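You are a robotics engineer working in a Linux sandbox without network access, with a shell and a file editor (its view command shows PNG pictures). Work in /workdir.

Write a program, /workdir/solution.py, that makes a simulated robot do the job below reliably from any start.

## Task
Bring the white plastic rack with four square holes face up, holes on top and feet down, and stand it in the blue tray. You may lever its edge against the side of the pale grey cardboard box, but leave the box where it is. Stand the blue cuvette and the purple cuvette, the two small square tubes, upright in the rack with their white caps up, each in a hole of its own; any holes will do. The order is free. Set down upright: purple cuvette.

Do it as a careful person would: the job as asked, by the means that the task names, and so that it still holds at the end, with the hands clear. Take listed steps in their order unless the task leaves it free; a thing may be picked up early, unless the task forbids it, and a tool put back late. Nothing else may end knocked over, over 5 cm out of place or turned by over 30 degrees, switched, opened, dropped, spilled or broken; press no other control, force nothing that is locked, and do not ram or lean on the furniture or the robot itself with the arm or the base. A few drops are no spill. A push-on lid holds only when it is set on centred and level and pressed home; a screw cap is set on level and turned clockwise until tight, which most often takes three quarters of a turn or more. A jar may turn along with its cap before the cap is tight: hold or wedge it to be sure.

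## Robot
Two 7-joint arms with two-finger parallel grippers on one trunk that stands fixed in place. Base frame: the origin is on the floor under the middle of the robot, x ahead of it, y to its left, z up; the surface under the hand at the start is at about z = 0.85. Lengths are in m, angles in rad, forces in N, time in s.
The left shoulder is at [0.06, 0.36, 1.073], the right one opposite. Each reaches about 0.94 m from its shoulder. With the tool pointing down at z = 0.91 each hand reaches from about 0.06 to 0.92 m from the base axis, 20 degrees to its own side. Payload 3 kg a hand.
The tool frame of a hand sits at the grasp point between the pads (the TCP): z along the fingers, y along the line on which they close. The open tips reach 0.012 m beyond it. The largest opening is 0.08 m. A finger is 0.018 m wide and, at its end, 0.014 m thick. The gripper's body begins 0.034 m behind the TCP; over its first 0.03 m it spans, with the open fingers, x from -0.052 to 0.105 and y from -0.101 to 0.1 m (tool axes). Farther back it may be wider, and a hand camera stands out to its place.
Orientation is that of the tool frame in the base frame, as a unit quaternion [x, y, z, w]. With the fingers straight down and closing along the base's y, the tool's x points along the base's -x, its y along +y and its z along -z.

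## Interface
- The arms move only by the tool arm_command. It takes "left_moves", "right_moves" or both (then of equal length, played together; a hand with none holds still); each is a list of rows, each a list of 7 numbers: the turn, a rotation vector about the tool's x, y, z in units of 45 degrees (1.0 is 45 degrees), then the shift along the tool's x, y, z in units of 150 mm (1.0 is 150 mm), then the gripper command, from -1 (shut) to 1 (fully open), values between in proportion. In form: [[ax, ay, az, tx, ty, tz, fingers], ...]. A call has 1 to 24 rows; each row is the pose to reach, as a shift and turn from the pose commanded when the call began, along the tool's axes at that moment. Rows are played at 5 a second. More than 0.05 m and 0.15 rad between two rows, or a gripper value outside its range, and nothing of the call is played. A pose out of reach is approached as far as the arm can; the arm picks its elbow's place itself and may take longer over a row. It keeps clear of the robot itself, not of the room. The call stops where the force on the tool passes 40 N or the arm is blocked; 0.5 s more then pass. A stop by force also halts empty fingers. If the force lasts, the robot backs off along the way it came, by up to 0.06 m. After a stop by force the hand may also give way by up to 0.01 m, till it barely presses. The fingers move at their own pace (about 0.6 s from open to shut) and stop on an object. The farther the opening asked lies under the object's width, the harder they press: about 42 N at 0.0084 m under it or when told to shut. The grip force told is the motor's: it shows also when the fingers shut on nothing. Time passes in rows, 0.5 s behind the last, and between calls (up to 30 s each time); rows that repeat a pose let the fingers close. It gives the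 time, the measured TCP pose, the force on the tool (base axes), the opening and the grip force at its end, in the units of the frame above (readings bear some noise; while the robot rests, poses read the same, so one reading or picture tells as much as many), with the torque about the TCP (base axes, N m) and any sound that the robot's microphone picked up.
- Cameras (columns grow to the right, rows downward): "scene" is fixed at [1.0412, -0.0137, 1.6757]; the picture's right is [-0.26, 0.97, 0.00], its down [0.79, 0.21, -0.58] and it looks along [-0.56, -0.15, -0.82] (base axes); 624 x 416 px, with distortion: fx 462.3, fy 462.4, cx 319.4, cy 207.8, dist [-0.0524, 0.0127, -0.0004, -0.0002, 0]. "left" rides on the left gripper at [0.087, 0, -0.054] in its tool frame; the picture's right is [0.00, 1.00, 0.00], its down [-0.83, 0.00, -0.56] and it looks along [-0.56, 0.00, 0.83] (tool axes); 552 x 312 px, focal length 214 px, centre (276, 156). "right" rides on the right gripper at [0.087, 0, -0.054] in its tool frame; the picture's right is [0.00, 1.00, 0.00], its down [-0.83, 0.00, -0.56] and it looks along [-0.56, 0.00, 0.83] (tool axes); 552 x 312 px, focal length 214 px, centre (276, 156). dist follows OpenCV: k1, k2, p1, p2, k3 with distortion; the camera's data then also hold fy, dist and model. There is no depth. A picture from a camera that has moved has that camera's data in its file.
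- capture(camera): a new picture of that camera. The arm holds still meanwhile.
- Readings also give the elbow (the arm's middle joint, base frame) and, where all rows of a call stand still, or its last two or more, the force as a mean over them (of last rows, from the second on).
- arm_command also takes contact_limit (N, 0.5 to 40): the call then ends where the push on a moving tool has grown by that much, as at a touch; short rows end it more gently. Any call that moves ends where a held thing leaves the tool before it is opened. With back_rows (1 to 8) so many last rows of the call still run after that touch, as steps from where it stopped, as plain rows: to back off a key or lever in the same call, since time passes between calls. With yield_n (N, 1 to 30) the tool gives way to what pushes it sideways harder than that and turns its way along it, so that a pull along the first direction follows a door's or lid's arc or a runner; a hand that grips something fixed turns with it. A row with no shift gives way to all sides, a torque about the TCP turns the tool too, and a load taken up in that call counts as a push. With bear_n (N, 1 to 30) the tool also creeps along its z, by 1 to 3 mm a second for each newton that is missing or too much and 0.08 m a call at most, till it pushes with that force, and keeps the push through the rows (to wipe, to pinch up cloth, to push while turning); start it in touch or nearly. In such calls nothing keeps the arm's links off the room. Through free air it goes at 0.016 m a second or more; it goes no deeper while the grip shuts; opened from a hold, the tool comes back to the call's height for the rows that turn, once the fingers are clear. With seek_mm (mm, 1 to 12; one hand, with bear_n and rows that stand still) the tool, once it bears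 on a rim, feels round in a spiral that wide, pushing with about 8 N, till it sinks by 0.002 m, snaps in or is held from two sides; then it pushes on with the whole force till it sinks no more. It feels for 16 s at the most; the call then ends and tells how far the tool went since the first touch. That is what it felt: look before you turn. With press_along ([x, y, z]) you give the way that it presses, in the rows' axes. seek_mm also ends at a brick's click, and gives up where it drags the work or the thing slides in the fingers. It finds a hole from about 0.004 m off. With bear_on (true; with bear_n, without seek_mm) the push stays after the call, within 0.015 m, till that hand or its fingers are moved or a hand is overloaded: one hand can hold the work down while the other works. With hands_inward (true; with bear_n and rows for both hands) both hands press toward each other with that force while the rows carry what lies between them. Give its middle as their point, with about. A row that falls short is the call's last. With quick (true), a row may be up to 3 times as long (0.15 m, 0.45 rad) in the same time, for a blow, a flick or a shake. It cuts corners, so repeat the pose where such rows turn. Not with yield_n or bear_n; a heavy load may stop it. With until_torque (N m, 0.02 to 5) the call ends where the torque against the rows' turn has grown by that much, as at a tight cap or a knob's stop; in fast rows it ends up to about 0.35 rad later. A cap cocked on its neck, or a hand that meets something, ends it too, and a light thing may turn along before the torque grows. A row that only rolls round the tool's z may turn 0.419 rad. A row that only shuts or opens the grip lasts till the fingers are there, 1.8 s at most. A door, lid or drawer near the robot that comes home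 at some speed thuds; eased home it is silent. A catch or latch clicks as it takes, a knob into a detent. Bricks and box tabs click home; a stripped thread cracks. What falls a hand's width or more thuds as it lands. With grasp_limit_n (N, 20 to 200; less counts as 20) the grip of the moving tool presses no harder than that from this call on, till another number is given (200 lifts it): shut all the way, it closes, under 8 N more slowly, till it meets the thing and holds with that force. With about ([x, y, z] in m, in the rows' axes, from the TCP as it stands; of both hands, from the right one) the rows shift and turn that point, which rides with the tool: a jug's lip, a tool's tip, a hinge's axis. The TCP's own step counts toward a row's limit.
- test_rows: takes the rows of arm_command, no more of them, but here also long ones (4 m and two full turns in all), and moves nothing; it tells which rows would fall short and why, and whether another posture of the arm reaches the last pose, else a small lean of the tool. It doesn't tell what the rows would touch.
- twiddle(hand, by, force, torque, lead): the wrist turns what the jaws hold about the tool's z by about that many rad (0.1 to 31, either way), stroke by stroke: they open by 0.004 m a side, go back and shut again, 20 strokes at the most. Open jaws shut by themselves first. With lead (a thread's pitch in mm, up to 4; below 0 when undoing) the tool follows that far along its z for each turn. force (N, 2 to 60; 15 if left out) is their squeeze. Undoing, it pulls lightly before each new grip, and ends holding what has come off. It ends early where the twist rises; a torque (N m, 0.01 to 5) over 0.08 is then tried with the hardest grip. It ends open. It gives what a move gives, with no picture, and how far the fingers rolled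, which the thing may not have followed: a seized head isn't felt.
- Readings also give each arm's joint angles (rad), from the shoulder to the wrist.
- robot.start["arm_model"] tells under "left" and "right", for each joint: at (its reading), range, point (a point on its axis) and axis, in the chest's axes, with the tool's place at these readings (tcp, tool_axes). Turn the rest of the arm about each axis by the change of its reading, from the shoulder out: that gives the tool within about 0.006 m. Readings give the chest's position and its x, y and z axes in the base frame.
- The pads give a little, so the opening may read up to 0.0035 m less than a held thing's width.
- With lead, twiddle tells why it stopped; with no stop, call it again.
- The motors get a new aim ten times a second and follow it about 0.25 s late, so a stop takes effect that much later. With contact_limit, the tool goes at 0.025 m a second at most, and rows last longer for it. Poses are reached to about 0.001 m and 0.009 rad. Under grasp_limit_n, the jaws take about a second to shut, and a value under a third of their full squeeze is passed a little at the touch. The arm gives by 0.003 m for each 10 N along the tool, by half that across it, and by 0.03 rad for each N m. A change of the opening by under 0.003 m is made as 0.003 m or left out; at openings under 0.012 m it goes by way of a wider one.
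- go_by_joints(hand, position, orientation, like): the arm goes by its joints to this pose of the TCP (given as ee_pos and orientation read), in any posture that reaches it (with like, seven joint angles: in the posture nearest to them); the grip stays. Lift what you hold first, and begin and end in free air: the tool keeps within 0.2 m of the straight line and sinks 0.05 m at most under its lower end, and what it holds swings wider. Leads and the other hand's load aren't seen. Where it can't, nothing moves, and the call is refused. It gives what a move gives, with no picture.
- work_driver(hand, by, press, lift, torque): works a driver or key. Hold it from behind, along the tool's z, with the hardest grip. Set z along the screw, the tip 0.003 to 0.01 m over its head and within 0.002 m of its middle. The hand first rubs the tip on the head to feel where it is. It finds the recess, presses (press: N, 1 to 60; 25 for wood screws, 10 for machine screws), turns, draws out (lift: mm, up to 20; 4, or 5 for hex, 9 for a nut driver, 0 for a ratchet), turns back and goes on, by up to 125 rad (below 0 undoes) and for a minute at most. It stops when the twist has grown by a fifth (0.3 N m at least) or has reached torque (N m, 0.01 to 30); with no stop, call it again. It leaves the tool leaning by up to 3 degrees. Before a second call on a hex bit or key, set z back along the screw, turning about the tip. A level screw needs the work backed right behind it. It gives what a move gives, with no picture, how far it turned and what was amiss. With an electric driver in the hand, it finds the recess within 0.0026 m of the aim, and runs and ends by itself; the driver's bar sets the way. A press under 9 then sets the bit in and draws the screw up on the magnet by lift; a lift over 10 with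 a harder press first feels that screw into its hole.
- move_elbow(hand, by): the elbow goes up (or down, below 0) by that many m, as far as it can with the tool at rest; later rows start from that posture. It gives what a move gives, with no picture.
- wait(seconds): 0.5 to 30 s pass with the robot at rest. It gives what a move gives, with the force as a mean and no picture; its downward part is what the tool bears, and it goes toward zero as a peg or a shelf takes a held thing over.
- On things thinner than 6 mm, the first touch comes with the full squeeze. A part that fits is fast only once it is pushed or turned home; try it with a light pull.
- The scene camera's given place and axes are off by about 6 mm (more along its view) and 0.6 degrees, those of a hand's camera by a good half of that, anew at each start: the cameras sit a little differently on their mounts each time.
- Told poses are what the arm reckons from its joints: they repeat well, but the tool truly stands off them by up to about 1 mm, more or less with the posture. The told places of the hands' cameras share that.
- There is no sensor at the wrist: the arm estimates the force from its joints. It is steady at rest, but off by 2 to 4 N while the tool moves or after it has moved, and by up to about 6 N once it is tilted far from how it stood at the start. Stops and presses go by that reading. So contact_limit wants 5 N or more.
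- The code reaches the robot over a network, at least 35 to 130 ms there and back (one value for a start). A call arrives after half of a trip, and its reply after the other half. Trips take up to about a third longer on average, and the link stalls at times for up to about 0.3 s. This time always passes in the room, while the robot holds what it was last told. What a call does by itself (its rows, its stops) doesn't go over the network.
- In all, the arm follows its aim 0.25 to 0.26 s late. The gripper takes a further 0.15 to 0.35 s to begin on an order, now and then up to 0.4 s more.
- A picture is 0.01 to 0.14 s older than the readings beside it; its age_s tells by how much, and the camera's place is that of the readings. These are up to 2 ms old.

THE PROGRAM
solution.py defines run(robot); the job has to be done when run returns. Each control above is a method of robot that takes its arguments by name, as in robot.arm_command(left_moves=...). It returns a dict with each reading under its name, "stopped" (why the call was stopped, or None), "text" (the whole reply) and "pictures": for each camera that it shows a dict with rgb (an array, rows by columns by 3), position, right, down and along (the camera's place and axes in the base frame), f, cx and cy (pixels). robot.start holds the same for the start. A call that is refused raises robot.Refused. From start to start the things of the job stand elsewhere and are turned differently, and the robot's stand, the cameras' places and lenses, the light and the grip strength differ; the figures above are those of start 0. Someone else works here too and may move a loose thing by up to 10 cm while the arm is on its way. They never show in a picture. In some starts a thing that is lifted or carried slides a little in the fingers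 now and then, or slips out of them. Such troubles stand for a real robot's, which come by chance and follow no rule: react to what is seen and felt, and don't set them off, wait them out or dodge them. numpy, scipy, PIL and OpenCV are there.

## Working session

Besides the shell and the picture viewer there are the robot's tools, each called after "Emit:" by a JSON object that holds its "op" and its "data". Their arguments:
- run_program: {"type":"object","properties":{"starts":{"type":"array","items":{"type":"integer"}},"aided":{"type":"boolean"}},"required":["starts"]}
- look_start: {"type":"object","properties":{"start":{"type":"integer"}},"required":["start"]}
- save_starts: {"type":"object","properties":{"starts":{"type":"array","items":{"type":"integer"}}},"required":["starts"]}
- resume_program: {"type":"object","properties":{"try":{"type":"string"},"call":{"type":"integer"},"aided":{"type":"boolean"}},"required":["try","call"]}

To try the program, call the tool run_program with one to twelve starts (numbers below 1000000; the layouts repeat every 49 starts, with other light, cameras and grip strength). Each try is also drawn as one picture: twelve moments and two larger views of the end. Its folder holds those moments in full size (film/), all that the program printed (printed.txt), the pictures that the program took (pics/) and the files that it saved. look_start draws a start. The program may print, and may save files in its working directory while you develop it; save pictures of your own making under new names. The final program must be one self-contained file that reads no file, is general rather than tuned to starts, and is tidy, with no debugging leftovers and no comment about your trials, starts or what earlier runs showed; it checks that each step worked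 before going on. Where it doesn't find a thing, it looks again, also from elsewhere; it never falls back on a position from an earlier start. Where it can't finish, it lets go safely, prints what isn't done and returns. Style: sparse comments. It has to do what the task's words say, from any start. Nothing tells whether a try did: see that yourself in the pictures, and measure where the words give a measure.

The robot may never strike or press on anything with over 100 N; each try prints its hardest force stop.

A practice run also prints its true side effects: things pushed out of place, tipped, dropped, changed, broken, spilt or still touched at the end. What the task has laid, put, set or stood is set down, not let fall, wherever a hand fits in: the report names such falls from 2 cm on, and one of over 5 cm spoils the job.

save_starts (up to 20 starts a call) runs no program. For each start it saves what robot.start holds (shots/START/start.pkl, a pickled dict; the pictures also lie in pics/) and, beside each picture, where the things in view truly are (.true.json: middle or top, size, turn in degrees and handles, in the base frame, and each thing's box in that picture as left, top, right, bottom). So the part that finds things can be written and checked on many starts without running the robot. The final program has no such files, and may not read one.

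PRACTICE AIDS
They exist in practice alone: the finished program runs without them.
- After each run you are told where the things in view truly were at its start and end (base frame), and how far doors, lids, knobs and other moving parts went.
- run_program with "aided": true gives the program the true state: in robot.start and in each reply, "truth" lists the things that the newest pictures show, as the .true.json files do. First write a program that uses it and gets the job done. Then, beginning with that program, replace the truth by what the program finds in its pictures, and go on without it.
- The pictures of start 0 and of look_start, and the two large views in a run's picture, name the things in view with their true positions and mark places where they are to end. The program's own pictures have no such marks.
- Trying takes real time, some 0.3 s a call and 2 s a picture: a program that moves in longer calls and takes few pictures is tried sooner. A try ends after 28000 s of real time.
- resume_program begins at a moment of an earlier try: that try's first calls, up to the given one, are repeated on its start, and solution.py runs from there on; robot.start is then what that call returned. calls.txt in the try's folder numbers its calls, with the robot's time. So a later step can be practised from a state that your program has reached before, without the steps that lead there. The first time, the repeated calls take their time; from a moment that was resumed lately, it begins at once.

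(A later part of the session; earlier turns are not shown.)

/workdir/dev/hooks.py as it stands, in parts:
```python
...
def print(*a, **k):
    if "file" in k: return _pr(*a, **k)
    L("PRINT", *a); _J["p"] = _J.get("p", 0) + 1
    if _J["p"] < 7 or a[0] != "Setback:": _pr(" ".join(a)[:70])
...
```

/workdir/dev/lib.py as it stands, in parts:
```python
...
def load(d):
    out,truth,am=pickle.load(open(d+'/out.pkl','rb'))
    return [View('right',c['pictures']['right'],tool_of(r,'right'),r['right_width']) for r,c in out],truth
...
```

```bash
cd /workdir; cat parts/d_scene.py
```

```text
Fit = namedtuple("Fit", "pose share count")


def spread(shift, turn, flat=False):
    """Standard deviations of a pose; a flat thing keeps its height and its lean."""
    return np.array([shift, shift, 0.0003 if flat else shift, 0.003 if flat else turn, 0.003 if flat else turn, turn])


def directions(count):
    k = np.arange(count) + 0.5
    height, around = 1 - 2 * k / count, k * np.pi * (3 - 5 ** 0.5)
    return np.column_stack([around, np.arcsin(height)])


def levelled(T):
    """A lying cuvette's pose, rolled so that two of its sides are upright."""
    if abs(T[2, 0]) > 0.94:
        return T
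    side = unit(np.cross(Z, T[:3, 0]))
    return frame(np.column_stack([T[:3, 0], side, np.cross(T[:3, 0], side)]), T[:3, 3])


class Scene:
    """Where the things lie, and how the hands' cameras sit on their mounts."""

    def __init__(self):
        self.pose = {}
        self.mount = {"left": np.eye(4), "right": np.eye(4)}
        self.random = np.random.default_rng(0)

    def camera(self, view):
        return view.told @ self.mount[view.hand]

    def floor(self, point):
        if "tray" in self.pose and (np.abs(apply(inv(self.pose["tray"]), point[None])[0, :2]) < (0.106, 0.066)).all():
            return TRAY_FLOOR
        return TABLE

    def flattened(self, name, T):
        """The pose laid flat on the bench or in the tray, if it is that close to it."""
        if name in TUBES:
            T = levelled(T)
        axis = T[:3, np.argmax(np.abs(T[2, :3]))]
        axis = axis * np.sign(axis[2])
        flat = frame(swing(axis, Z) @ T[:3, :3], T[:3, 3])
        floor = TABLE if name in ("box", "tray") else self.floor(T[:3, 3])
        gap = apply(flat, SHAPES[name].corners)[:, 2].min() - floor
        close = abs(gap) < 0.003 and axis[2] > np.cos(rad(8 if name in TUBES else 2.5))
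        return shifted(flat, -gap * Z) if close or name in ("box", "tray") else None

    def is_flat(self, name, T):
        flat = self.flattened(name, T)
        return flat is not None and norm(change(T, flat)[3:]) < 0.02 and abs(T[2, 3] - flat[2, 3]) < 0.0015

    def hole_under(self, T):
        """The number of the hole in which a cuvette at this pose stands cap up, or None."""
        if "rack" not in self.pose:
            return None
        T = inv(self.pose["rack"]) @ T
        off = np.abs(T[:3, 3] - TUBE_END * T[:3, 0] - (SEATS[:, :3, 3] - TUBE_END * Z)).max(1)
        return int(off.argmin()) if off.min() < 0.006 and T[2, 0] > np.cos(rad(16)) else None

    def matches(self, name, poses, view, camera, reach):
        back = inv(camera)
        others = [(SHAPES[n], back @ T) for n, T in {**self.pose, **poses}.items() if n != name]
        return view.match(SHAPES[name], back @ poses[name], others, reach)

    def adjust(self, views, poses, spreads, reaches, calibrate=False):
        """Fits poses, and if asked the camera's mount, to the edges in the views."""
        names, hand = list(poses), views[0].hand
        mount = self.mount[hand]
        sigma = np.concatenate([spreads[n] for n in names] + [spread(0.003, 0.006) if calibrate else spread(1e-5, 1e-5)]
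                               + [spread(0.0004, 0.001) if len(views) > 1 else spread(1e-5, 1e-5)] * len(views))
        state = np.zeros((len(sigma) // 6, 6))
        if calibrate:
            state[len(names)], mount = change(np.eye(4), mount), np.eye(4)

        def current():
            return ({n: nudged(poses[n], state[i]) for i, n in enumerate(names)},
                    [v.told @ nudged(mount, state[len(names)] + own) for v, own in zip(views, state[len(names) + 1:])])

        for reach in reaches:
            now, cameras = current()
            found = [(k, i, self.matches(n, now, v, cameras[k], reach))
                     for k, v in enumerate(views) for i, n in enumerate(names)]
            for _ in range(3):
                now, cameras = current()
                normal, pull = np.diag(sigma ** -2.0), state.ravel() / sigma ** 2
                for k, i, matched in found:
                    shape, T, camera = SHAPES[names[i]], now[names[i]], cameras[k]
                    miss, points, slope = views[k].misses(shape, inv(camera) @ T, matched)
                    outer = slope @ camera[:3, :3].T
                    J = np.zeros((len(miss),) + state.shape)
                    J[:, i] = np.hstack([outer, np.cross(apply(camera, points) - T[:3, 3], outer)])
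                    J[:, len(names)] = J[:, len(names) + 1 + k] = -np.hstack([slope, np.cross(points, slope)])
                    J = J.reshape(len(miss), len(sigma))
                    weight = matched.strength / (1 + (miss / (0.3 * reach)) ** 2) ** 2 / (0.5 * shape.noise) ** 2
                    normal += J.T @ (J * weight[:, None])
                    pull += J.T @ (miss * weight)
                state -= np.linalg.solve(normal, pull).reshape(state.shape)
        if calibrate:
            self.mount[hand] = nudged(mount, state[len(names)])
        return current()[0]

    def fit(self, name, T, views, sigma, reaches=(5, 3, 2)):
        return self.adjust(views, {name: T}, {name: sigma}, reaches)[name]

    def quality(self, name, T, views):
        """The share of a thing's visible edges that the views bear out, and how many samples are visible."""
        shape, good, count = SHAPES[name], 0.0, 0
        for view in views:
            camera = self.camera(view)
            matched = self.matches(name, {name: T}, view, camera, 2.5)
            miss, points, _ = view.misses(shape, inv(camera) @ T, matched)
            miss = np.abs(miss) / shape.noise * np.minimum(points[:, 2] / 0.11, 1)
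            good += matched.weight @ (ramp(matched.strength, 0, 0.5) * (1 - ramp(miss, 0.7, 1.5)))
            count += matched.weight.sum()
        return good / (count + 3), count

    def likeness(self, views, masks, points, tone):
        total, count = 0.15, 0.3
        for view, mask in zip(views, masks):
            seen = apply(inv(self.camera(view)), points)
            at = view.nearest(view.pixels(seen))
            usable = mask[at] * (seen[..., 2] > 0.03)
            total, count = total + view.tones[at + (tone,)] * usable, count + usable
        return total / count

    def masks(self, views, names):
        masks = [view.free for view in views]
        for name in names:
            if name in self.pose:
                masks = [v.without(m, SHAPES[name].solids, inv(self.camera(v)) @ self.pose[name], 0.002)
                         for v, m in zip(views, masks)]
        return masks

    def tint(self, name, T, views):
        """How plainly the views show a cuvette's colour above the rack; one half where they cannot tell."""
        masks = [view.without(mask, CAP_BLOCK[None], inv(self.camera(view)) @ T, 0.001)
                 for view, mask in zip(views, self.masks(views, set(TUBES) - {name}))]
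        liquid = apply(T, np.outer([-0.006, -0.003, 0, 0.003], X))
        return self.likeness(views, masks, liquid, SHAPES[name].probes[0][1]).mean()

    def rough_poses(self, name, views):
        """Poses at which the views show the thing's tones."""
        shape = SHAPES[name]
        masks = self.masks(views, [] if name == "box" else ["box", "rack"] if name == "tray" else ["box"])
        axes = np.arange(0.28, 1.02, shape.grid), np.arange(-0.62, 0.26, shape.grid), TABLE + np.array(shape.levels)
        grid = np.stack(np.meshgrid(*axes), -1).reshape(-1, 3)
        anchor, tone = shape.probes[0]
        like = self.likeness(views, masks, grid, tone)
        if name == "rack":
            around = [self.likeness(views, masks, grid + 0.04 * d, DARK) for d in (X, -X, Y, -Y)]
            like = like * ramp(np.mean(around, 0), 0.1, 0.4)
        order = np.argsort(-like)[:1500]
        grid = grid[order[like[order] > 0.56]]
        angles = np.column_stack([rad(np.arange(0, 360, 6)), np.zeros(60)])
        if shape.rolls:
            angles = np.vstack([angles, directions(700 if name == "rack" else 260)])
        turns = Rotation.from_euler("ZY", angles).as_matrix()
        if name == "rack":
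            turns = turns[turns[:, 2, 0] > -0.06]
        scores = sum(self.likeness(views, masks, grid[:, None] + turns @ (point - anchor), tone)
                     for point, tone in shape.probes)
        lowest = grid[:, None, 2] + np.minimum(turns[:, 2] @ (shape.probes[1][0] - anchor), -0.022 * turns[:, 2, 0])
        if name in TUBES:
            scores = scores * (lowest > TABLE + 0.002)
        i, j = np.unravel_index(np.argsort(-scores, None)[:700], scores.shape)
        poses = frame(turns[j], grid[i] - turns[j] @ anchor)
        period = np.pi / 2 if name in TUBES else 2 * np.pi
        rolls = frame(rot(np.outer(np.arange(max(shape.rolls, 1)) * period / max(shape.rolls, 1), X)))
        return (poses[:, None] @ rolls).reshape(-1, 4, 4)

    def support(self, name, poses, views):
        shape = SHAPES[name]
        pick = self.random.permutation(len(shape.point))[:150] if len(poses) > 3000 else slice(None)
        sums = [np.concatenate([view.edge_support(shape, inv(self.camera(view)) @ part, pick)
                                for part in np.array_split(poses, len(poses) // 1000 + 1)], 1) for view in views]
        total, count = np.sum(sums, 0)
        return total / (count + 12 * len(views))

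    def distinct(self, name, poses, scores, count):
        kept, shape = [], SHAPES[name]
        for T in poses[np.argsort(-scores)[:600]]:
            if not any(norm(T[:3, 3] - U[:3, 3]) < 0.12 * shape.size and abs(T[:3, 0] @ U[:3, 0]) > 0.985
                       and T[:3, 2] @ U[:3, 2] > 0.85 for U in kept):
                kept.append(T)
            if len(kept) == count:
                break
        return np.array(kept)

    def judged(self, name, T, views, sigma, reaches):
        T = self.fit(name, T, views, sigma, reaches)
        return Fit(T, *self.quality(name, T, views))

    def settle(self, name, T, views):
        """The best fit near a rough pose; flat on its ground or seated in a hole if the views allow it."""
        shape = SHAPES[name]
        free = self.judged(name, T, views, spread(0.006, 0.006 / shape.size, not shape.rolls), (5, 3, 2, 2))
        holes = {self.hole_under(T), self.hole_under(free.pose)} - {None} if name in TUBES else ()
        resting = [self.judged(name, self.pose["rack"] @ SEATS[hole], views, spread(0.0008, 0.04), (3, 2))
                   for hole in holes]
        flat = self.flattened(name, free.pose)
        if flat is not None:
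            resting.append(self.judged(name, flat, views, spread(0.004, 0.1, True), (3, 2)))
        best = max(resting, key=lambda fit: fit.share, default=free)
        best = best if best.share > free.share - (0.12 if name in TUBES else 0.06) else free
        if name in TUBES and self.hole_under(best.pose) is not None:
            # From above, an empty hole has the outline of a cap; only the colour tells them apart.
            tint = self.tint(name, best.pose, views)
            return best._replace(share=0) if tint < 0.25 else best._replace(count=0) if tint < 0.52 else best
        return best

    def candidates(self, name, views):
        shape = SHAPES[name]
        poses = self.rough_poses(name, views)
        if not len(poses):
            return []
        poses = self.distinct(name, poses, self.support(name, poses, views), 12)
        for scale in (0.004, 0.003, 0.002, 0.001):
            scale *= 0.6 if name in TUBES else 1
            sigma = spread(scale, scale / shape.size) * (1 if shape.rolls else np.array([1, 1, 0, 0, 0, 1]))
            steps = self.random.normal(size=(len(poses), 40, 6)) * sigma
            steps[:, 0] = 0
            tried = nudged(np.repeat(poses, 40, 0), steps.reshape(-1, 6))
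            scores = self.support(name, tried, views).reshape(-1, 40)
            poses = tried.reshape(-1, 40, 4, 4)[np.arange(len(poses)), scores.argmax(1)]
        return list(self.distinct(name, poses, scores.max(1), 4))

    def seek(self, name, views):
        """Searches the whole bench for a thing: the best fit, or None."""
        poses = self.candidates(name, views)
        if name == "rack":
            poses += [T @ frame(rot(np.pi * X)) for T in poses[:2]]
        if name in TUBES and "rack" in self.pose and self.pose["rack"][2, 2] > 0.9:
            poses += list(self.pose["rack"] @ SEATS)
        fits = [self.settle(name, T, views) for T in poses]
        return max(fits, key=lambda fit: fit.share * fit.count / (fit.count + 10 * len(views)), default=None)

    def calibrate(self, views, trust=False):
        """Fits the camera's mount, and unless they are trusted the things' places too, to views of a still scene."""
        spreads = {n: spread(0.0007, 0.003) if trust else spread(0.005, 0.1, self.is_flat(n, T))
                   for n, T in self.pose.items()}
        poses = self.adjust(views, self.pose, spreads, (7, 5, 3, 2, 2), calibrate=True)
        if not trust:
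            self.pose = poses

    def polish(self, name, T, views, sigma):
        """Climbs to the best supported pose nearby by random trials."""
        poses = T[None]
        for scale in (1, 0.6, 0.3, 0.15):
            steps = self.random.normal(size=(480, 6)) * sigma * scale
            steps[:len(poses)] = 0
            tried = nudged(np.resize(poses, (480, 4, 4)), steps)
            poses = tried[np.argsort(-self.support(name, tried, views))[:8]]
        return poses[0]

    def refit(self, name, view):
        """The fit of a thing to one more view; the rack is also tried a hole farther on."""
        T, shape = self.pose[name], SHAPES[name]
        flat = self.is_flat(name, T)
        sigma = spread(0.003, 0.003 / shape.size, True) if flat else spread(0.0015, 0.03)
        best = near = self.judged(name, T, [view], sigma, (4 * shape.noise, 2.5 * shape.noise, 2))
        if near.share < 0.75 and near.count > 15:
            for along in (0, 0.034, -0.034) if name == "rack" else (0,):
                start = self.polish(name, near.pose @ frame(p=along * X), [view], sigma * (2 if flat else 1))
                far = self.judged(name, start, [view], sigma, (3, 2))
                if far.share > best.share + 0.1 and far.count > 0.7 * near.count:
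                    best = far
        return best

    def in_hand(self, name, grip, view):
        """The fit of a held thing in the tool's frame; it can only slide and turn between the pads."""
        local, views, home = Scene(), [copy.copy(view)], np.eye(4)
        local.mount, views[0].told = self.mount, inv(view.tool @ grip) @ view.told
        views[0].backlit = name == "rack"
        across = np.abs(grip[1, :3]) > 0.9
        end_on = name in TUBES and abs(unit(views[0].told[:3, 3])[0]) > 0.9
        kept = np.concatenate([np.where(across | (X > 0) & end_on, 0.0004, 0.0012), np.where(across, 0.015, 0.006)])
        slid = np.concatenate([np.where(across, 0.0004, 0.005), np.where(across, 0.15, 0.006)])
        best = near = local.judged(name, home, views, kept, (5, 3, 2))
        if near.share < 0.8 and not end_on:
            count = 20000 if name == "rack" else 3000
            turns = rot(np.outer(self.random.laplace(0, 0.12, count), Y)) @ grip[:3, :3]
            pinched = self.random.uniform(-1, 1, (count, 3, 1)) * ((gripped(name, grip)[3:] + 0.008) * ~across)[:, None]
            poses = inv(grip) @ frame(turns, PAD - (turns @ (gripped(name, grip)[:3, None] + pinched))[..., 0])
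            starts = [local.polish(name, T, views, slid * 0.5)
                      for T in local.distinct(name, poses, local.support(name, poses, views), 8)]
            starts.append(local.polish(name, home, views, slid))
            fits = [local.judged(name, T, views, slid, (4, 2.5, 2)) for T in starts]
            fits = [fit for fit in fits if fit.share > max(near.share + 0.15, 0.62)
                    and distances(PAD[None], [(grip @ fit.pose, SHAPES[name].solids)])[0] < 0.01]
            best = max(fits + [near], key=lambda fit: fit.count * (fit.share - 0.4)
                       - 150 * norm(fit.pose[:3, 3]) - 15 * norm(rotvec(fit.pose[:3, :3])))
        return best._replace(pose=grip @ best.pose)
```

```bash
cd /workdir; cat parts/a_geo.py parts/b_shapes.py parts/c_vision.py; cat dev/hooks.py
```

```text
"""Stands the cuvette rack in the tray and both cuvettes in the rack."""
import copy
import itertools
from collections import namedtuple

import cv2
import numpy as np
from scipy.spatial.transform import Rotation

TABLE = 0.85
X, Y, Z = np.eye(3)
rad = np.radians


class Setback(Exception):
    """A step did not work out; the scene has to be looked at anew, first where it happened."""

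    def __init__(self, reason, where=None):
        super().__init__(reason)
        self.reason, self.where = reason, where


class Slip(Setback):
    """A held thing has left the fingers."""


# ---------------------------------------------------------------- geometry

def rot(vector):
    return Rotation.from_rotvec(np.reshape(vector, (-1, 3))).as_matrix().reshape(np.shape(vector) + (3,))


def rotvec(matrix):
    return Rotation.from_matrix(matrix.reshape(-1, 3, 3)).as_rotvec().reshape(matrix.shape[:-1])


def frame(R=np.eye(3), p=(0, 0, 0)):
    R, p = np.asarray(R, float), np.asarray(p, float)
    T = np.zeros(np.broadcast_shapes(R.shape[:-2], p.shape[:-1]) + (4, 4))
    T[..., :3, :3], T[..., :3, 3], T[..., 3, 3] = R, p, 1
    return T


def inv(T):
    return np.linalg.inv(T)


def apply(T, points):
    return points @ np.swapaxes(T[..., :3, :3], -1, -2) + T[..., None, :3, 3]


def shifted(T, by):
    return frame(T[..., :3, :3], T[..., :3, 3] + by)


def nudged(T, step):
    """T shifted by step[:3] and turned about its own origin by step[3:], both in the outer axes."""
    return frame(rot(step[..., 3:]) @ T[..., :3, :3], T[..., :3, 3] + step[..., :3])


def change(A, B):
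    """The step that nudges A to B."""
    return np.concatenate([B[..., :3, 3] - A[..., :3, 3],
                           rotvec(B[..., :3, :3] @ np.swapaxes(A[..., :3, :3], -1, -2))], -1)


def norm(v):
    return np.linalg.norm(v, axis=-1)


def unit(v):
    return v / np.maximum(norm(v), 1e-12)[..., None]


def swing(a, b):
    """The shortest turn that takes direction a to direction b."""
    axis = np.cross(a, b)
    return rot(unit(axis) * np.arctan2(norm(axis), np.sum(a * b, -1))[..., None])


def block(x, y, z):
    """A box between the given bounds in mm, as middle and half size in m."""
    bounds = np.array([b if np.ndim(b) else (-b, b) for b in (x, y, z)]) / 1000
    return np.concatenate([bounds.mean(1), np.abs(bounds[:, 1] - bounds[:, 0]) / 2])


SIGNS = np.array(list(itertools.product((-1, 1), repeat=3)))


def corners(blocks):
    return (blocks[:, None, :3] + blocks[:, None, 3:] * SIGNS).reshape(-1, 3)


def pierced(eye, points, blocks):
    """Whether the segment from the eye to each point passes through one of the blocks."""
    ray = (points - eye)[:, None]
    ray = np.where(np.abs(ray) < 1e-9, 1e-9, ray)
    a = (blocks[:, :3] - blocks[:, 3:] - eye) / ray
    b = (blocks[:, :3] + blocks[:, 3:] - eye) / ray
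    enter, leave = np.minimum(a, b).max(2), np.maximum(a, b).min(2)
    return ((enter < leave) & (enter < 1) & (leave > 0)).any(1)


def gaps(poses, blocks, obstacles):
    """For each pose, a lower bound of the distance between the carried blocks and the (pose, blocks) obstacles."""
    flat = poses.reshape(-1, 4, 4)
    least = np.full(len(flat), 0.1)
    span = norm(corners(blocks)).max()
    for place, solids in obstacles:
        M = inv(place) @ flat
        reach = norm(np.maximum(np.abs(M[:, None, :3, 3] - solids[:, :3]) - solids[:, 3:], 0)).min(1)
        close = np.flatnonzero(reach < span + 0.1)
        for part in np.array_split(close, len(close) // 500 + 1):
            own = np.swapaxes(M[part, :3, :3], 1, 2)
            mixed = np.cross(np.eye(3)[:, None], own[:, None]).reshape(-1, 9, 3)
            axes = np.swapaxes(unit(np.concatenate([own * 0 + np.eye(3), own, mixed + 1e-6], 1)), 1, 2)
            apart = np.abs((apply(M[part], blocks[:, :3]) @ axes)[:, :, None] - (solids[:, :3] @ axes)[:, None])
            apart -= (blocks[:, 3:] @ np.abs(own @ axes))[:, :, None] + (solids[:, 3:] @ np.abs(axes))[:, None]
            least[part] = np.minimum(least[part], apart.max(3).min((1, 2)))
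    return least.reshape(poses.shape[:-2])


def distances(points, obstacles):
    """How far each point is from the nearest obstacle."""
    return np.min([norm(np.maximum(np.abs(apply(inv(place), points)[..., None, :] - solids[:, :3]) - solids[:, 3:], 0))
                   .min(-1) for place, solids in obstacles], 0)


# ---------------------------------------------------------------- the things

WHITE, TRAY_BLUE, BLUE, PURPLE, CAP, TAPE, PALE, DARK = range(8)
HOLES = (-0.051, -0.017, 0.017, 0.051)
HOLE_FLOOR = -0.007
RACK_TOP = 0.010
TRAY_FLOOR = TABLE + 0.004
TUBE_END = 0.026
TUBE_SIDE = 0.0064
TUBES = ("purple", "blue")
CAP_BLOCK = block((19, 25.7), 6.3, 6.3)
CAP_UP = rot(-np.pi / 2 * Y)
SEATS = frame(CAP_UP, [(x, 0, HOLE_FLOOR + TUBE_END) for x in HOLES])


def edge(middle, along, half, face_a, face_b, out, tone, step, least=2):
    """Sample points of an edge that shows while just one of its two faces is turned to the eye."""
    count = max(least, round(2 * half / step))
    at = (np.arange(count) + 0.5) / count * 2 - 1
    return [np.concatenate([middle + along * half * s, along, face_a, face_b, out, [tone]]) for s in at]


def outline(solid, tone, step, trim, skip=0 * X, least=2):
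    samples = []
    for i in range(3):
        for a, b in itertools.product((-1, 1), repeat=2):
            A, B = a * np.eye(3)[(i + 1) % 3], b * np.eye(3)[(i + 2) % 3]
            if solid[3 + i] > 0.003 and max(A @ skip, B @ skip) < 0.5:
                samples += edge(solid[:3] + (A + B) * solid[3:], np.eye(3)[i], solid[3 + i] - trim,
                                A, B, A + B, tone, step, 2 if i == 0 else least)
    return samples


class Shape:
    """Solids hide and collide, samples trace the edges; probes (point in mm, tone) serve the first search,
    which puts the first probe at the given levels over the bench."""

    def __init__(self, solids, samples, probes, levels, grid, rolls, noise, convex=True):
        self.solids = np.array(solids)
        samples = np.array(samples)
        self.point, self.along, self.face_a, self.face_b, self.out = np.split(samples[:, :15], 5, 1)
        self.tone = samples[:, 15].astype(int)
        self.probes = [(np.array(p) / 1000, tone) for p, tone in probes]
        self.levels, self.grid, self.rolls, self.noise = levels, grid, rolls, noise
        self.inner = ~self.face_b.any(1)
        self.exposed = self.inner | convex
        self.corners = corners(self.solids)
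        self.size = norm(self.corners).max()


def rack_shape():
    solids = [block(68.5, 16, 10)] + [block((s * 68.3, s * 75.8), 36, (-10, -5.3)) for s in (-1, 1)]
    samples = [s for solid in solids for s in outline(solid, WHITE, 0.006, 0.002)]
    for x in HOLES:
        for side in (X, -X, Y, -Y):
            samples += edge(x * X + RACK_TOP * Z + side * 0.00785, np.cross(Z, side), 0.006,
                            Z, 0 * Z, -side, WHITE, 0.004)
    probes = [((x, 0, 0), PALE) for x in (-64, -34, 0, 34, 64)]
    probes += [((x, y, 0), DARK) for x in (-40, 20) for y in (-34, 34)]
    return Shape(solids, samples, probes, (0.010, 0.022), 0.007, 16, 1.0, convex=False)


def tube_shape(tone):
    samples = outline(block((-25.7, 7.3), 5.8, 5.8), tone, 0.003, 0.001, skip=X, least=5)
    samples += outline(CAP_BLOCK, CAP, 0.003, 0.001, skip=-X, least=5)
    for side in (Y, -Y, Z, -Z):
        across = np.cross(X, side)
        samples += edge(0.0073 * X + 0.0058 * side, across, 0.005, side, 0 * Z, X, tone, 0.002)
        samples += edge(0.019 * X + 0.0063 * side, across, 0.005, side, 0 * Z, -X, CAP, 0.003)
    probes = [((0, 0, 0), tone), ((22, 0, 0), PALE), ((-10, 0, 0), tone), ((-20, 0, 0), tone), ((15, 0, 0), PALE)]
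    return Shape([block(26, 6.4, 6.4)], samples, probes, (0.007, 0.012, 0.019, 0.027, 0.036), 0.003, 4, 1.2)


def tray_shape():
    solids = [block(110, 70, (-8, -4))]
    solids += [block((s * 106, s * 110), 70, 8) for s in (-1, 1)]
    solids += [block(110, (s * 66, s * 70), 8) for s in (-1, 1)]
    samples = []
    for side, reach, half in ((X, 0.11, 0.056), (-X, 0.11, 0.056), (Y, 0.07, 0.096), (-Y, 0.07, 0.096)):
        for end, height in ((Z, 0.0075), (-Z, -0.0052)):
            samples += edge(side * reach + height * Z, np.cross(Z, side), half, end, side, side + end, TRAY_BLUE, 0.006)
    probes = [((x, y, 0), TRAY_BLUE) for x in (-90, -50, 0, 50, 90) for y in (-50, 0, 50)]
    return Shape(solids, samples, probes, (0.008,), 0.008, 0, 2.5)


def box_shape():
    solid = block(90, 69.8, 60)
    probes = [((x, 0, 60), TAPE) for x in (0, -80, -40, 40, 80)]
    probes += [((x, y, 60), PALE) for x in (-80, 80) for y in (-60, 60)]
    return Shape([solid], outline(solid, WHITE, 0.008, 0.004), probes, (0.120,), 0.008, 0, 1.0)


SHAPES = {"box": box_shape(), "tray": tray_shape(), "rack": rack_shape(),
          "purple": tube_shape(PURPLE), "blue": tube_shape(BLUE)}


def finger_blocks(width):
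    gap = width * 500
    return np.array([b for s in (-1, 1) for b in (
        block(9, (s * gap, s * (gap + 14.5)), (-5, 12)),
        block(10.5, (s * (gap + 7), s * (gap + 21)), (-14, -5)),
        block(11, (s * (gap + 7), s * (gap + 27)), (-36, -14)))])


PALM = np.array([
    block(24, 104, (-60, -34)), block(32, 104, (-105, -60)), block(48, 104, (-165, -105)),
    block((-53, -30), 16, (-80, -44)), block((30, 85), 8, (-100, -65)),
    block((72, 95), 14, (-80, -47)), block((90, 107), 14, (-80, -60))])
PAD = 0.005 * Z
CAMERA = np.array([0.087, 0, -0.054])


def gripped(name, grip):
    """The block of a thing that lies between the pads."""
    return min(SHAPES[name].solids, key=lambda solid: distances(PAD[None], [(grip, solid[None])])[0])


def thickness(name, grip):
    return 2 * np.abs(grip[1, :3]) @ gripped(name, grip)[3:]


# ---------------------------------------------------------------- seeing

CONTRAST = np.array([0.2, 0.35, 0.45, 0.5, 0.2])
BLOOM = np.array([0.2, 0.5, 0.0, 0.0, 0.1])

Match = namedtuple("Match", "index found normal strength weight")


def ramp(value, low, high):
    return np.clip((value - low) / (high - low), 0, 1)


def lookup(image, uv):
    """Bilinear samples of an image at any array of pixel positions."""
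    flat = np.clip(uv, -5, 2000).reshape(-1, 2).astype(np.float32)
    padded = np.pad(flat, ((0, 1024 - len(flat) % 1024), (0, 0))).reshape(-1, 1024, 2)
    values = cv2.remap(image, padded, None, cv2.INTER_LINEAR, borderMode=cv2.BORDER_REPLICATE)
    return values.reshape((-1,) + image.shape[2:])[:len(flat)].reshape(uv.shape[:-1] + image.shape[2:])


class View:
    """A picture of a hand's camera, with a map for each tone that the things show."""

    def __init__(self, hand, picture, tool, width):
        self.hand, self.tool = hand, tool
        axes = np.array([picture["right"], picture["down"], picture["along"]]).T
        self.told = frame(Rotation.from_matrix(axes).as_matrix(), picture["position"])
        self.f, self.centre = picture["f"], np.array([picture["cx"], picture["cy"]]) - 0.5
        self.rgb = np.asarray(picture["rgb"], np.float32)[..., :3]
        self.free = np.zeros(self.rgb.shape[:2], np.float32)
        self.free[3:-3, 3:-3] = 1
        self.free = self.without(self.free, finger_blocks(width), inv(self.told) @ tool, 0.002)
        self.backlit = False
        self.tones = self.tone_maps()
        self.edge_tones = self.tones[..., :CAP].copy()
        self.soft_tones = cv2.GaussianBlur(self.edge_tones, (0, 0), 1.3)

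    def tone_maps(self):
        rgb = cv2.GaussianBlur(self.rgb, (0, 0), 0.6)
        high, low = rgb.max(2), rgb.min(2)
        grey = rgb[(high - low < 0.22 * high) & (high < 235) & (low > 25)]
        if len(grey) < 500:
            grey = np.full((1, 3), 70.0)
        cast = np.median(grey / grey.mean(1, keepdims=True), 0)
        bench = float(np.clip(np.percentile(grey.mean(1), 30), 40, 100))
        r, g, b = np.moveaxis(rgb / cast.astype(np.float32), 2, 0)
        blueness = ramp((b - r) / (b + r + 0.4 * bench), 0.06, 0.2)
        pale = ramp(r / bench, 1.45, 2.0) * (1 - blueness)
        return np.dstack([
            r / 255,
            ramp((b - r) / bench, 0.15, 1.15),
            blueness * (1 - 0.8 * ramp(r / bench, 0.7, 1.5)),
            ramp((np.minimum(r, b) - g) / (g + 0.5 * bench), 0.03, 0.2),
            r / 255,
            ramp((r - b) / (r + b + 0.4 * bench), 0.08, 0.2) * ramp(g / bench, 1.0, 1.4),
            pale,
            1 - pale]).astype(np.float32)

    def pixels(self, points):
        return self.centre + self.f * points[..., :2] / np.maximum(points[..., 2:], 0.01)

    def without(self, mask, solids, M, margin):
        mask = mask.copy()
        for solid in solids + np.repeat([0, margin], 3):
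            points = apply(M, corners(solid[None]))
            if points[:, 2].max() > 0.02:
                cv2.fillConvexPoly(mask, cv2.convexHull(np.round(self.pixels(points)).astype(np.int32)), 0)
        return mask

    def nearest(self, uv):
        rows, columns = self.free.shape
        return np.clip(uv[..., 1] + 0.5, 0, rows - 1).astype(int), np.clip(uv[..., 0] + 0.5, 0, columns - 1).astype(int)

    def trace(self, shape, M, pick=slice(None)):
        """Edge samples of a shape at poses M in the camera's frame: points, outward normals and weights,
        which are low for the rack's edges seen end-on and zero for edges turned away."""
        R = M[..., :3, :3]
        sight = -np.einsum("...ji,...j->...i", R, M[..., :3, 3])[..., None, :] - shape.point[pick]
        grazing = 0.15 * norm(sight) * shape.inner[pick]
        shows = (np.sum(sight * shape.face_a[pick], -1) > grazing) != (np.sum(sight * shape.face_b[pick], -1) > 0)
        plane = np.cross(shape.along[pick], sight)
        plane *= np.sign(np.sum(plane * shape.out[pick], -1))[..., None]
        points = apply(M, shape.point[pick])
        weight = np.maximum(ramp(norm(plane) / norm(sight), 0.1, 0.45), shape.exposed[pick])
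        weight *= shows & (points[..., 2] > 0.03)
        return points, unit(plane @ np.swapaxes(R[..., :2, :], -1, -2)), weight

    def match(self, shape, M, others, reach):
        """Looks along the normal of each visible edge sample for the edge in the picture."""
        points, normal, weight = self.trace(shape, M)
        uv = self.pixels(points)
        shows = (weight > 0) & (lookup(self.free, uv) > 0.99)
        beside = points + np.pad(normal, ((0, 0), (0, 1))) * points[:, 2:] * 1.5 / self.f
        back = inv(M)
        shows &= shape.exposed | ~pierced(back[:3, 3], apply(back, beside * 3), shape.solids)
        for other, place in others:
            back = inv(place)
            shows &= ~pierced(back[:3, 3], apply(back, points * 0.98), other.solids + [0, 0, 0, .001, .001, .001])
        index = np.flatnonzero(shows)
        uv, normal = uv[index], normal[index]
        at = np.arange(-reach - 1.5, reach + 1.6, 0.25)
        line = uv[:, None] + at[:, None] * normal[:, None]
        side = 0.7 * normal[:, None, ::-1] * [1, -1]
        colour = (lookup(self.rgb, line + side) + lookup(self.rgb, line - side)) / 2
        tone = np.take_along_axis(lookup(self.edge_tones, line), shape.tone[index, None, None] % CAP, 2)[..., 0]
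        slope = norm(colour[:, 8:] - colour[:, :-8])[:, 1:-1]
        before, here, after = slope[:, :-2], slope[:, 1:-1], slope[:, 2:]
        drop = (tone[:, :-12] - tone[:, 12:]) / CONTRAST[shape.tone[index]][:, None]
        drop = np.where((shape.tone[index, None] == CAP) | self.backlit, np.maximum(drop, -0.7 * drop), drop)
        strength = ramp(drop, 0.1, 1) * ((here >= before) & (here > after) & (here > 10))
        best = np.argmax(strength * here ** 0.3 * np.exp(-(at[6:-6] / reach) ** 2), 1)
        row = np.arange(len(index))
        before, here, after = before[row, best], here[row, best], after[row, best]
        offset = at[6:-6][best] + 0.125 * (after - before) / np.maximum(2 * here - before - after, 1e-6)
        found = uv + np.clip(offset, -reach, reach)[:, None] * normal
        return Match(index, found, normal, strength[row, best], weight[index])

    def misses(self, shape, M, matched):
        """Pixel distances of the matched samples from their edges, and their slope in the camera's frame."""
        index, found, normal = matched[:3]
        points = apply(M, shape.point[index])
        depth = np.maximum(points[:, 2:], 0.01)
        slope = np.hstack([normal, -np.sum(normal * points[:, :2], 1, keepdims=True) / depth]) * self.f / depth
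        miss = np.sum((self.pixels(points) - found) * normal, 1) + BLOOM[shape.tone[index]]
        return miss, points, slope

    def edge_support(self, shape, M, pick):
        """A quick, tolerant measure of how well each of many poses explains the picture: sum and count."""
        points, normal, weight = self.trace(shape, M, pick)
        uv, tone = self.pixels(points), shape.tone[pick]
        inner, outer = self.nearest(uv - 1.8 * normal), self.nearest(uv + 1.8 * normal)
        weight = weight * self.free[outer]
        drop = (self.soft_tones[inner + (tone % CAP,)] - self.soft_tones[outer + (tone % CAP,)]) / CONTRAST[tone]
        drop = np.abs(drop) if self.backlit else drop
        return (np.tanh(0.6 * drop) * weight).sum(-1), weight.sum(-1)


# ================================================================ development hooks
import pickle as _pk, time as _tm, traceback as _tb
_log = open("log.txt", "w"); _dump = []; _moves = []; _J = {}
np.set_printoptions(precision=1, suppress=True, linewidth=220)
def L(*a):
    j = _J.get("job"); print("%6.1f c%03d" % (j.hands.now["t"] if j else 0, _J.get("n", 0)), *a, file=_log, flush=True)
_pr = print
def P(T): return "(%.1f %.1f %.1f|x %.2f %.2f %.2f z %.2f %.2f %.2f)" % (*(T[:3, 3] * 1000), *T[:3, 0], *T[:3, 2])
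def D(A, B):
    d = change(A, B); return "d%s r%s" % (d[:3] * 1000, np.degrees(d[3:]))
_N = {'box': 'box of spare lamps', 'tray': 'blue specimen tray', 'rack': 'cuvette rack', 'purple': 'purple cuvette', 'blue': 'blue cuvette'}
def TR(name, T):
    t = _J.get("truth", {}).get(_N[name])
    return " ERR%s tilt%s" % ((T[:3, 3] - t["centre"]) * 1000, t["tilt"]) if t else ""
class _Robot:
    def __init__(s, r): s.r = r; s.start = r.start; s.Refused = r.Refused
    def __getattr__(s, k):
        def f(**kw):
            _J["n"] = _J.get("n", 0) + 1
            try: o = getattr(s.r, k)(**kw)
            except s.r.Refused as e: L("REFUSED", k, e); raise
            if k not in ("capture", "test_rows"): _moves.append((_J["n"], k, kw, {a: b for a, b in o.items() if a.startswith(("left_", "right_", "stopped"))}, "short" in o["text"]))
            if k == "capture": _J["truth"] = {t["name"]: t for t in o.get("truth", [])}
            elif k == "test_rows":
                if "short" in o["text"]: L("  test:", o["text"][:160])
            else:
                h = "left" if "left_moves" in kw or kw.get("hand") == "left" else "right"
                ex = {a: b for a, b in kw.items() if "moves" not in a and k == "arm_command"}
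                extra = [l for l in o["text"].split("\n") if not l.startswith(("t:", "left_", "right_", "chest", "right joints", "left joints"))]
                if ex or o["stopped"] or extra or k != "arm_command":
                    L("  ", k, h, ex, "z%.4f" % o[h + "_ee_pos"][2], "e%.2f" % o[h + "_elbow"][2], "w%.4f" % o[h + "_width"], o[h + "_finger_force"], o[h + "_ft_force"], extra)
            return o
        return f
def _wrap(cls, k, show):
    g = getattr(cls, k)
    def f(s, *a, **kw):
        t = _tm.process_time(); o = g(s, *a, **kw); m = show(s, o, *a, **kw)
        if m: L(k, m, "[%.1fs]" % (_tm.process_time() - t) if _tm.process_time() - t > 1 else "")
        return o
    setattr(cls, k, f)
def _cap(s, o, hand):
    _dump.append(dict(n=_J["n"], hand=hand, rgb=o.rgb.astype(np.uint8), told=o.told, tool=o.tool, width=s.width(hand), pose=dict(s.scene.pose), held={h: tuple(l) for h, l in s.held.items()}, mount=dict(s.scene.mount), q={h: s.joints(h) for h in PARKED}, truth=_J.get("truth")))
_wrap(Hands, "capture", _cap)
_wrap(Scene, "seek", lambda s, o, n, v: f"{n} {len(v)}v " + (f"{P(o[0])} q{o[1]:.2f}/{o[2]:.0f}" + TR(n, o[0]) if o else "none"))
_wrap(Scene, "refit", lambda s, o, n, v: f"{n} {D(s.pose[n], o[0])} q{o[1]:.2f}/{o[2]:.0f}" + TR(n, o[0]) if o[2] > 15 else None)
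_wrap(Scene, "in_hand", lambda s, o, n, g, v: f"{n} {P(o[0])} {D(g, o[0])} q{o[1]:.2f}/{o[2]:.0f}" + TR(n, v.tool @ o[0]))
_wrap(Job, "identify", lambda s, o, v: f"{len(v)}v missing {s.missing()} " + " ".join("%s:%.2f/%d" % (n, *s.scene.quality(n, T, v)) + (TR(n, T) if n in TUBES or n == "rack" else "") for n, T in s.scene.pose.items()) + f" undone {s.undone()}")
_wrap(Job, "calibrate", lambda s, o, v: " ".join(str(change(np.eye(4), m) * 1000) for m in s.scene.mount.values()))
_wrap(Job, "plan_pick", lambda s, o, h, n, d=False: f"{h} {n} {'detour ' * d}at {P(s.scene.pose[n])} " + (f"tool {P(o[1])} grip {P(inv(o[1]) @ s.scene.pose[n])} open {o[2]:.3f}" if o else "NONE"))
_wrap(Job, "plan_place", lambda s, o, h: f"{h} {o[0]} {P(o[1])} tool {P(o[2][-1])} top {o[2][:, 2, 3].max():.3f}")
_wrap(Job, "lower", lambda s, o, h, p, b: "%.1f" % (o * 1000))
_wrap(Hands, "way_to", lambda s, o, h, g, *a, **k: f"NONE {P(g)} q{s.joints(h)}" if o is None else None)
def print(*a, **k):
    if "file" in k: return _pr(*a, **k)
    L("PRINT", *a); _J["p"] = _J.get("p", 0) + 1
    if _J["p"] < 7 or a[0] != "Setback:": _pr(" ".join(a)[:70])
_run = run; _init = Job.__init__
def _i(s, r): _init(s, r); _J["job"] = s
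Job.__init__ = _i
def run(robot):
    try: _run(_Robot(robot))
    except Exception: L(_tb.format_exc()); _pr(_tb.format_exc()[-600:])
    _pk.dump((_dump, robot.start["arm_model"]), open("dump.pkl", "wb")); _pk.dump(_moves, open("moves.pkl", "wb"))
```

```bash
cd /workdir; ls runs | tail -12; grep -n "leant\|PRINT\|plan_p\|short\|blocked\|move_elbow\|go_by" runs/021_*34*/log.txt | cut -c1-330 | head -80
```

```text
019_start45
020_start34
021_start0
021_start1
021_start10
021_start12
021_start3
021_start34
021_start45
021_start5
021_start8
021_start81
8:  28.4 c022 plan_pick right rack at (644.2 -193.2 921.9|x 0.46 0.00 0.89 z -0.89 -0.00 0.46) tool (639.7 -193.2 924.2|x 0.46 0.00 0.89 z 0.89 0.00 -0.46) grip (0.0 0.0 5.0|x 1.00 0.00 0.00 z -0.00 0.00 -1.00) open 0.050 
13:  43.1 c032 plan_place right tray (442.1 69.8 864.0|x -0.02 -1.00 0.00 z 0.00 0.00 1.00) tool (442.5 69.8 903.1|x -0.02 -1.00 0.00 z -0.00 -0.00 -1.00) top 0.957 
21:  60.7 c044 plan_pick right blue at (460.5 -124.7 856.2|x -0.01 1.00 0.00 z 0.00 -0.00 1.00) tool (460.3 -103.4 865.1|x -0.01 0.97 -0.26 z 0.00 -0.26 -0.97) grip (-18.3 0.0 14.1|x 0.97 0.00 -0.26 z -0.26 0.00 -0.97) open 0.031 
29:  75.1 c053 plan_place right bench (520.7 -130.0 876.0|x 0.00 0.00 1.00 z -1.00 0.00 0.00) tool (512.5 -130.1 932.3|x 0.27 0.01 0.96 z 0.96 -0.00 -0.27) top 0.962 
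30:  79.6 c055    arm_command right {} z0.9615 e1.38 w0.0123 30.3 [-0.1, -0.6, 1.4] ['right hand out of reach, approached as far as the arm can: row 2 (row 2: joint 6 at its end (1 is at the shoulder); short by 0.002 m and 0.087 rad)']
31:  80.8 c056    arm_command right {} z0.9628 e1.38 w0.0123 29.3 [-0.4, -0.4, 2.2] ['right hand out of reach, approached as far as the arm can: row 1 (row 1: joint 6 at its end (1 is at the shoulder); short by 0.005 m and 0.087 rad)']
32:  81.5 c057    arm_command right {} z0.9628 e1.38 w0.0123 30.9 [-0.1, -0.2, 2.2] ['right hand out of reach, approached as far as the arm can: row 1 (row 1: joint 6 at its end (1 is at the shoulder); short by 0.005 m and 0.087 rad)']
33:  82.3 c057 PRINT Setback: the hand falls short of its goal
34:  87.6 c060    move_elbow right {} z0.9750 e1.27 w0.0123 29.9 [1.7, -1.2, -0.2] []
39:  97.3 c069 plan_place right bench (550.7 -160.0 876.0|x 0.00 -0.00 1.00 z -0.87 0.50 0.00) tool (543.2 -155.7 932.3|x 0.24 -0.13 0.96 z 0.83 -0.48 -0.28) top 0.979 
40:  97.3 c070    arm_command right {} z0.9370 e1.07 w0.0123 30.1 [0.8, -1.4, 1.9] ['the right forearm leant on something, up to 24 N', 'stops so far: 1', 'stopped in row 13 (right hand): the arm was blocked; the commanded pose is now the measured one']
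41: 101.1 c070 PRINT Setback: the arm was stopped: stopped in row 13 (right hand): the arm was blocked; the commanded pose is now the measured one
42: 101.1 c071    arm_command right {} z0.9602 e1.09 w0.0123 30.3 [1.5, -1.5, 1.5] ['the right forearm leant on something, up to 5 N', 'stops so far: 1']
43: 102.0 c073    move_elbow right {} z0.9599 e1.28 w0.0123 29.3 [0.1, -1.6, 2.0] ['stops so far: 1']
52: 117.8 c083 plan_place right bench (520.7 -130.0 876.0|x -0.00 -0.00 1.00 z 0.50 0.87 0.00) tool (525.0 -122.2 932.2|x -0.12 -0.23 0.96 z -0.49 -0.83 -0.27) top 1.010 
54: 122.6 c085    move_elbow right {} z0.9909 e1.22 w0.0123 29.7 [3.2, -0.9, -0.4] ['right hand out of reach, approached as far as the arm can: row 1', 'stops so far: 1']
56: 124.9 c087    move_elbow right {} z0.9320 e1.20 w0.0123 30.5 [2.9, -1.8, 0.0] ['right hand out of reach, approached as far as the arm can: row 1', 'stops so far: 1']
66: 137.9 c096 plan_pick right blue at (521.2 -129.5 876.0|x 0.00 0.00 1.00 z 0.50 0.87 -0.00) tool (521.2 -129.5 885.0|x -0.87 0.50 0.00 z -0.00 -0.00 -1.00) grip (0.0 0.0 9.0|x -0.00 0.00 -1.00 z 0.00 1.00 0.00) open 0.031 
67: 137.9 c097    move_elbow right {} z0.9103 e1.09 w0.0512 0.0 [1.7, -0.9, 0.9] ['right hand out of reach, approached as far as the arm can: row 1', 'stops so far: 1']
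77: 153.0 c107 plan_place right hole (442.0 18.4 882.8|x -0.00 0.00 1.00 z 0.02 1.00 -0.00) tool (441.8 19.3 952.5|x -1.00 0.02 -0.01 z 0.01 -0.01 -1.00) top 0.952 
97: 177.9 c129 plan_pick right purple at (480.3 -244.2 856.4|x -0.01 1.00 0.00 z 0.00 -0.00 1.00) tool (480.1 -222.1 865.9|x -0.01 0.91 -0.42 z 0.00 -0.42 -0.91) grip (-16.1 0.0 17.9|x 0.91 0.00 -0.42 z -0.42 0.00 -0.91) open 0.031 
108: 191.4 c138 plan_place right bench (490.7 -250.0 876.0|x 0.00 -0.00 1.00 z -0.50 0.87 0.00) tool (485.6 -241.7 933.1|x 0.21 -0.37 0.91 z 0.45 -0.78 -0.42) top 0.963 
121: 212.5 c150 plan_pick right purple at (491.7 -249.8 876.0|x -0.00 0.00 1.00 z -0.46 0.89 -0.00) tool (491.7 -249.8 885.0|x 0.46 -0.89 0.00 z 0.00 -0.00 -1.00) grip (-0.0 0.0 9.0|x -0.00 0.00 -1.00 z -1.00 0.00 0.00) open 0.031 
130: 223.7 c159 plan_place right hole (442.7 87.8 882.4|x 0.00 0.00 1.00 z 0.02 1.00 -0.00) tool (443.0 86.2 952.2|x -0.02 -1.00 -0.01 z 0.00 0.01 -1.00) top 0.982 
153: 258.8 c183 PRINT Done: the rack stands in the tray with both cuvettes in it.
```

```bash
cd /workdir; cat > dev/mv.py <<'E'
import pickle,sys,numpy as np,glob
from scipy.spatial.transform import Rotation as Ro
np.set_printoptions(precision=2,suppress=True,linewidth=200)
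d=glob.glob('runs/%s*'%sys.argv[1])[0]; a,b=int(sys.argv[2]),int(sys.argv[3])
for n,k,kw,o,short in pickle.load(open(d+'/moves.pkl','rb')):
    if a<=n<=b:
        h='left' if 'left_moves' in kw or kw.get('hand')=='left' else 'right'
        R=Ro.from_quat(o[h+'_orientation']).as_matrix()
        print(n,k[:5],h[0],len(kw.get(h+'_moves',[])),np.array(o[h+'_ee_pos']),'x',R[:,0],'z',R[:,2],'q',np.array(o[h+'_joint angles']),'e',np.array(o[h+'_elbow']),'SHORT'*short,(o['stopped'] or '')[:30])
E
python3 -c "
import pickle
s=pickle.load(open('shots/0/start.pkl','rb'))
import numpy as np
np.set_printoptions(precision=3,suppress=True)
for k,v in s['arm_model']['right'].items(): print(k,np.array(v))
"
```

```text
at [ 0.013 -0.43  -0.041  2.132 -0.017  1.438 -0.022]
range [[-2.862  2.862]
 [-1.728  1.728]
 [-2.862  2.862]
 [ 0.105  3.037]
 [-2.862  2.862]
 [-0.576  3.124]
 [-3.648  2.077]]
point [[ 0.06  -0.36   0.   ]
 [ 0.06  -0.36   0.   ]
 [-0.072 -0.362  0.287]
 [ 0.003 -0.364  0.322]
 [ 0.395 -0.374  0.353]
 [ 0.395 -0.374  0.353]
 [ 0.483 -0.376  0.246]]
axis [[ 0.     0.     1.   ]
 [-0.013  1.     0.   ]
 [-0.416 -0.005  0.909]
 [ 0.025  1.     0.017]
 [ 0.991 -0.022 -0.131]
 [ 0.022  1.     0.001]
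 [ 0.001  0.001 -1.   ]]
slides [False False False False False False False]
tcp [ 0.483 -0.376  0.146]
tool_axes [[-1.     0.    -0.001]
 [ 0.     1.     0.001]
 [ 0.001  0.001 -1.   ]]
```

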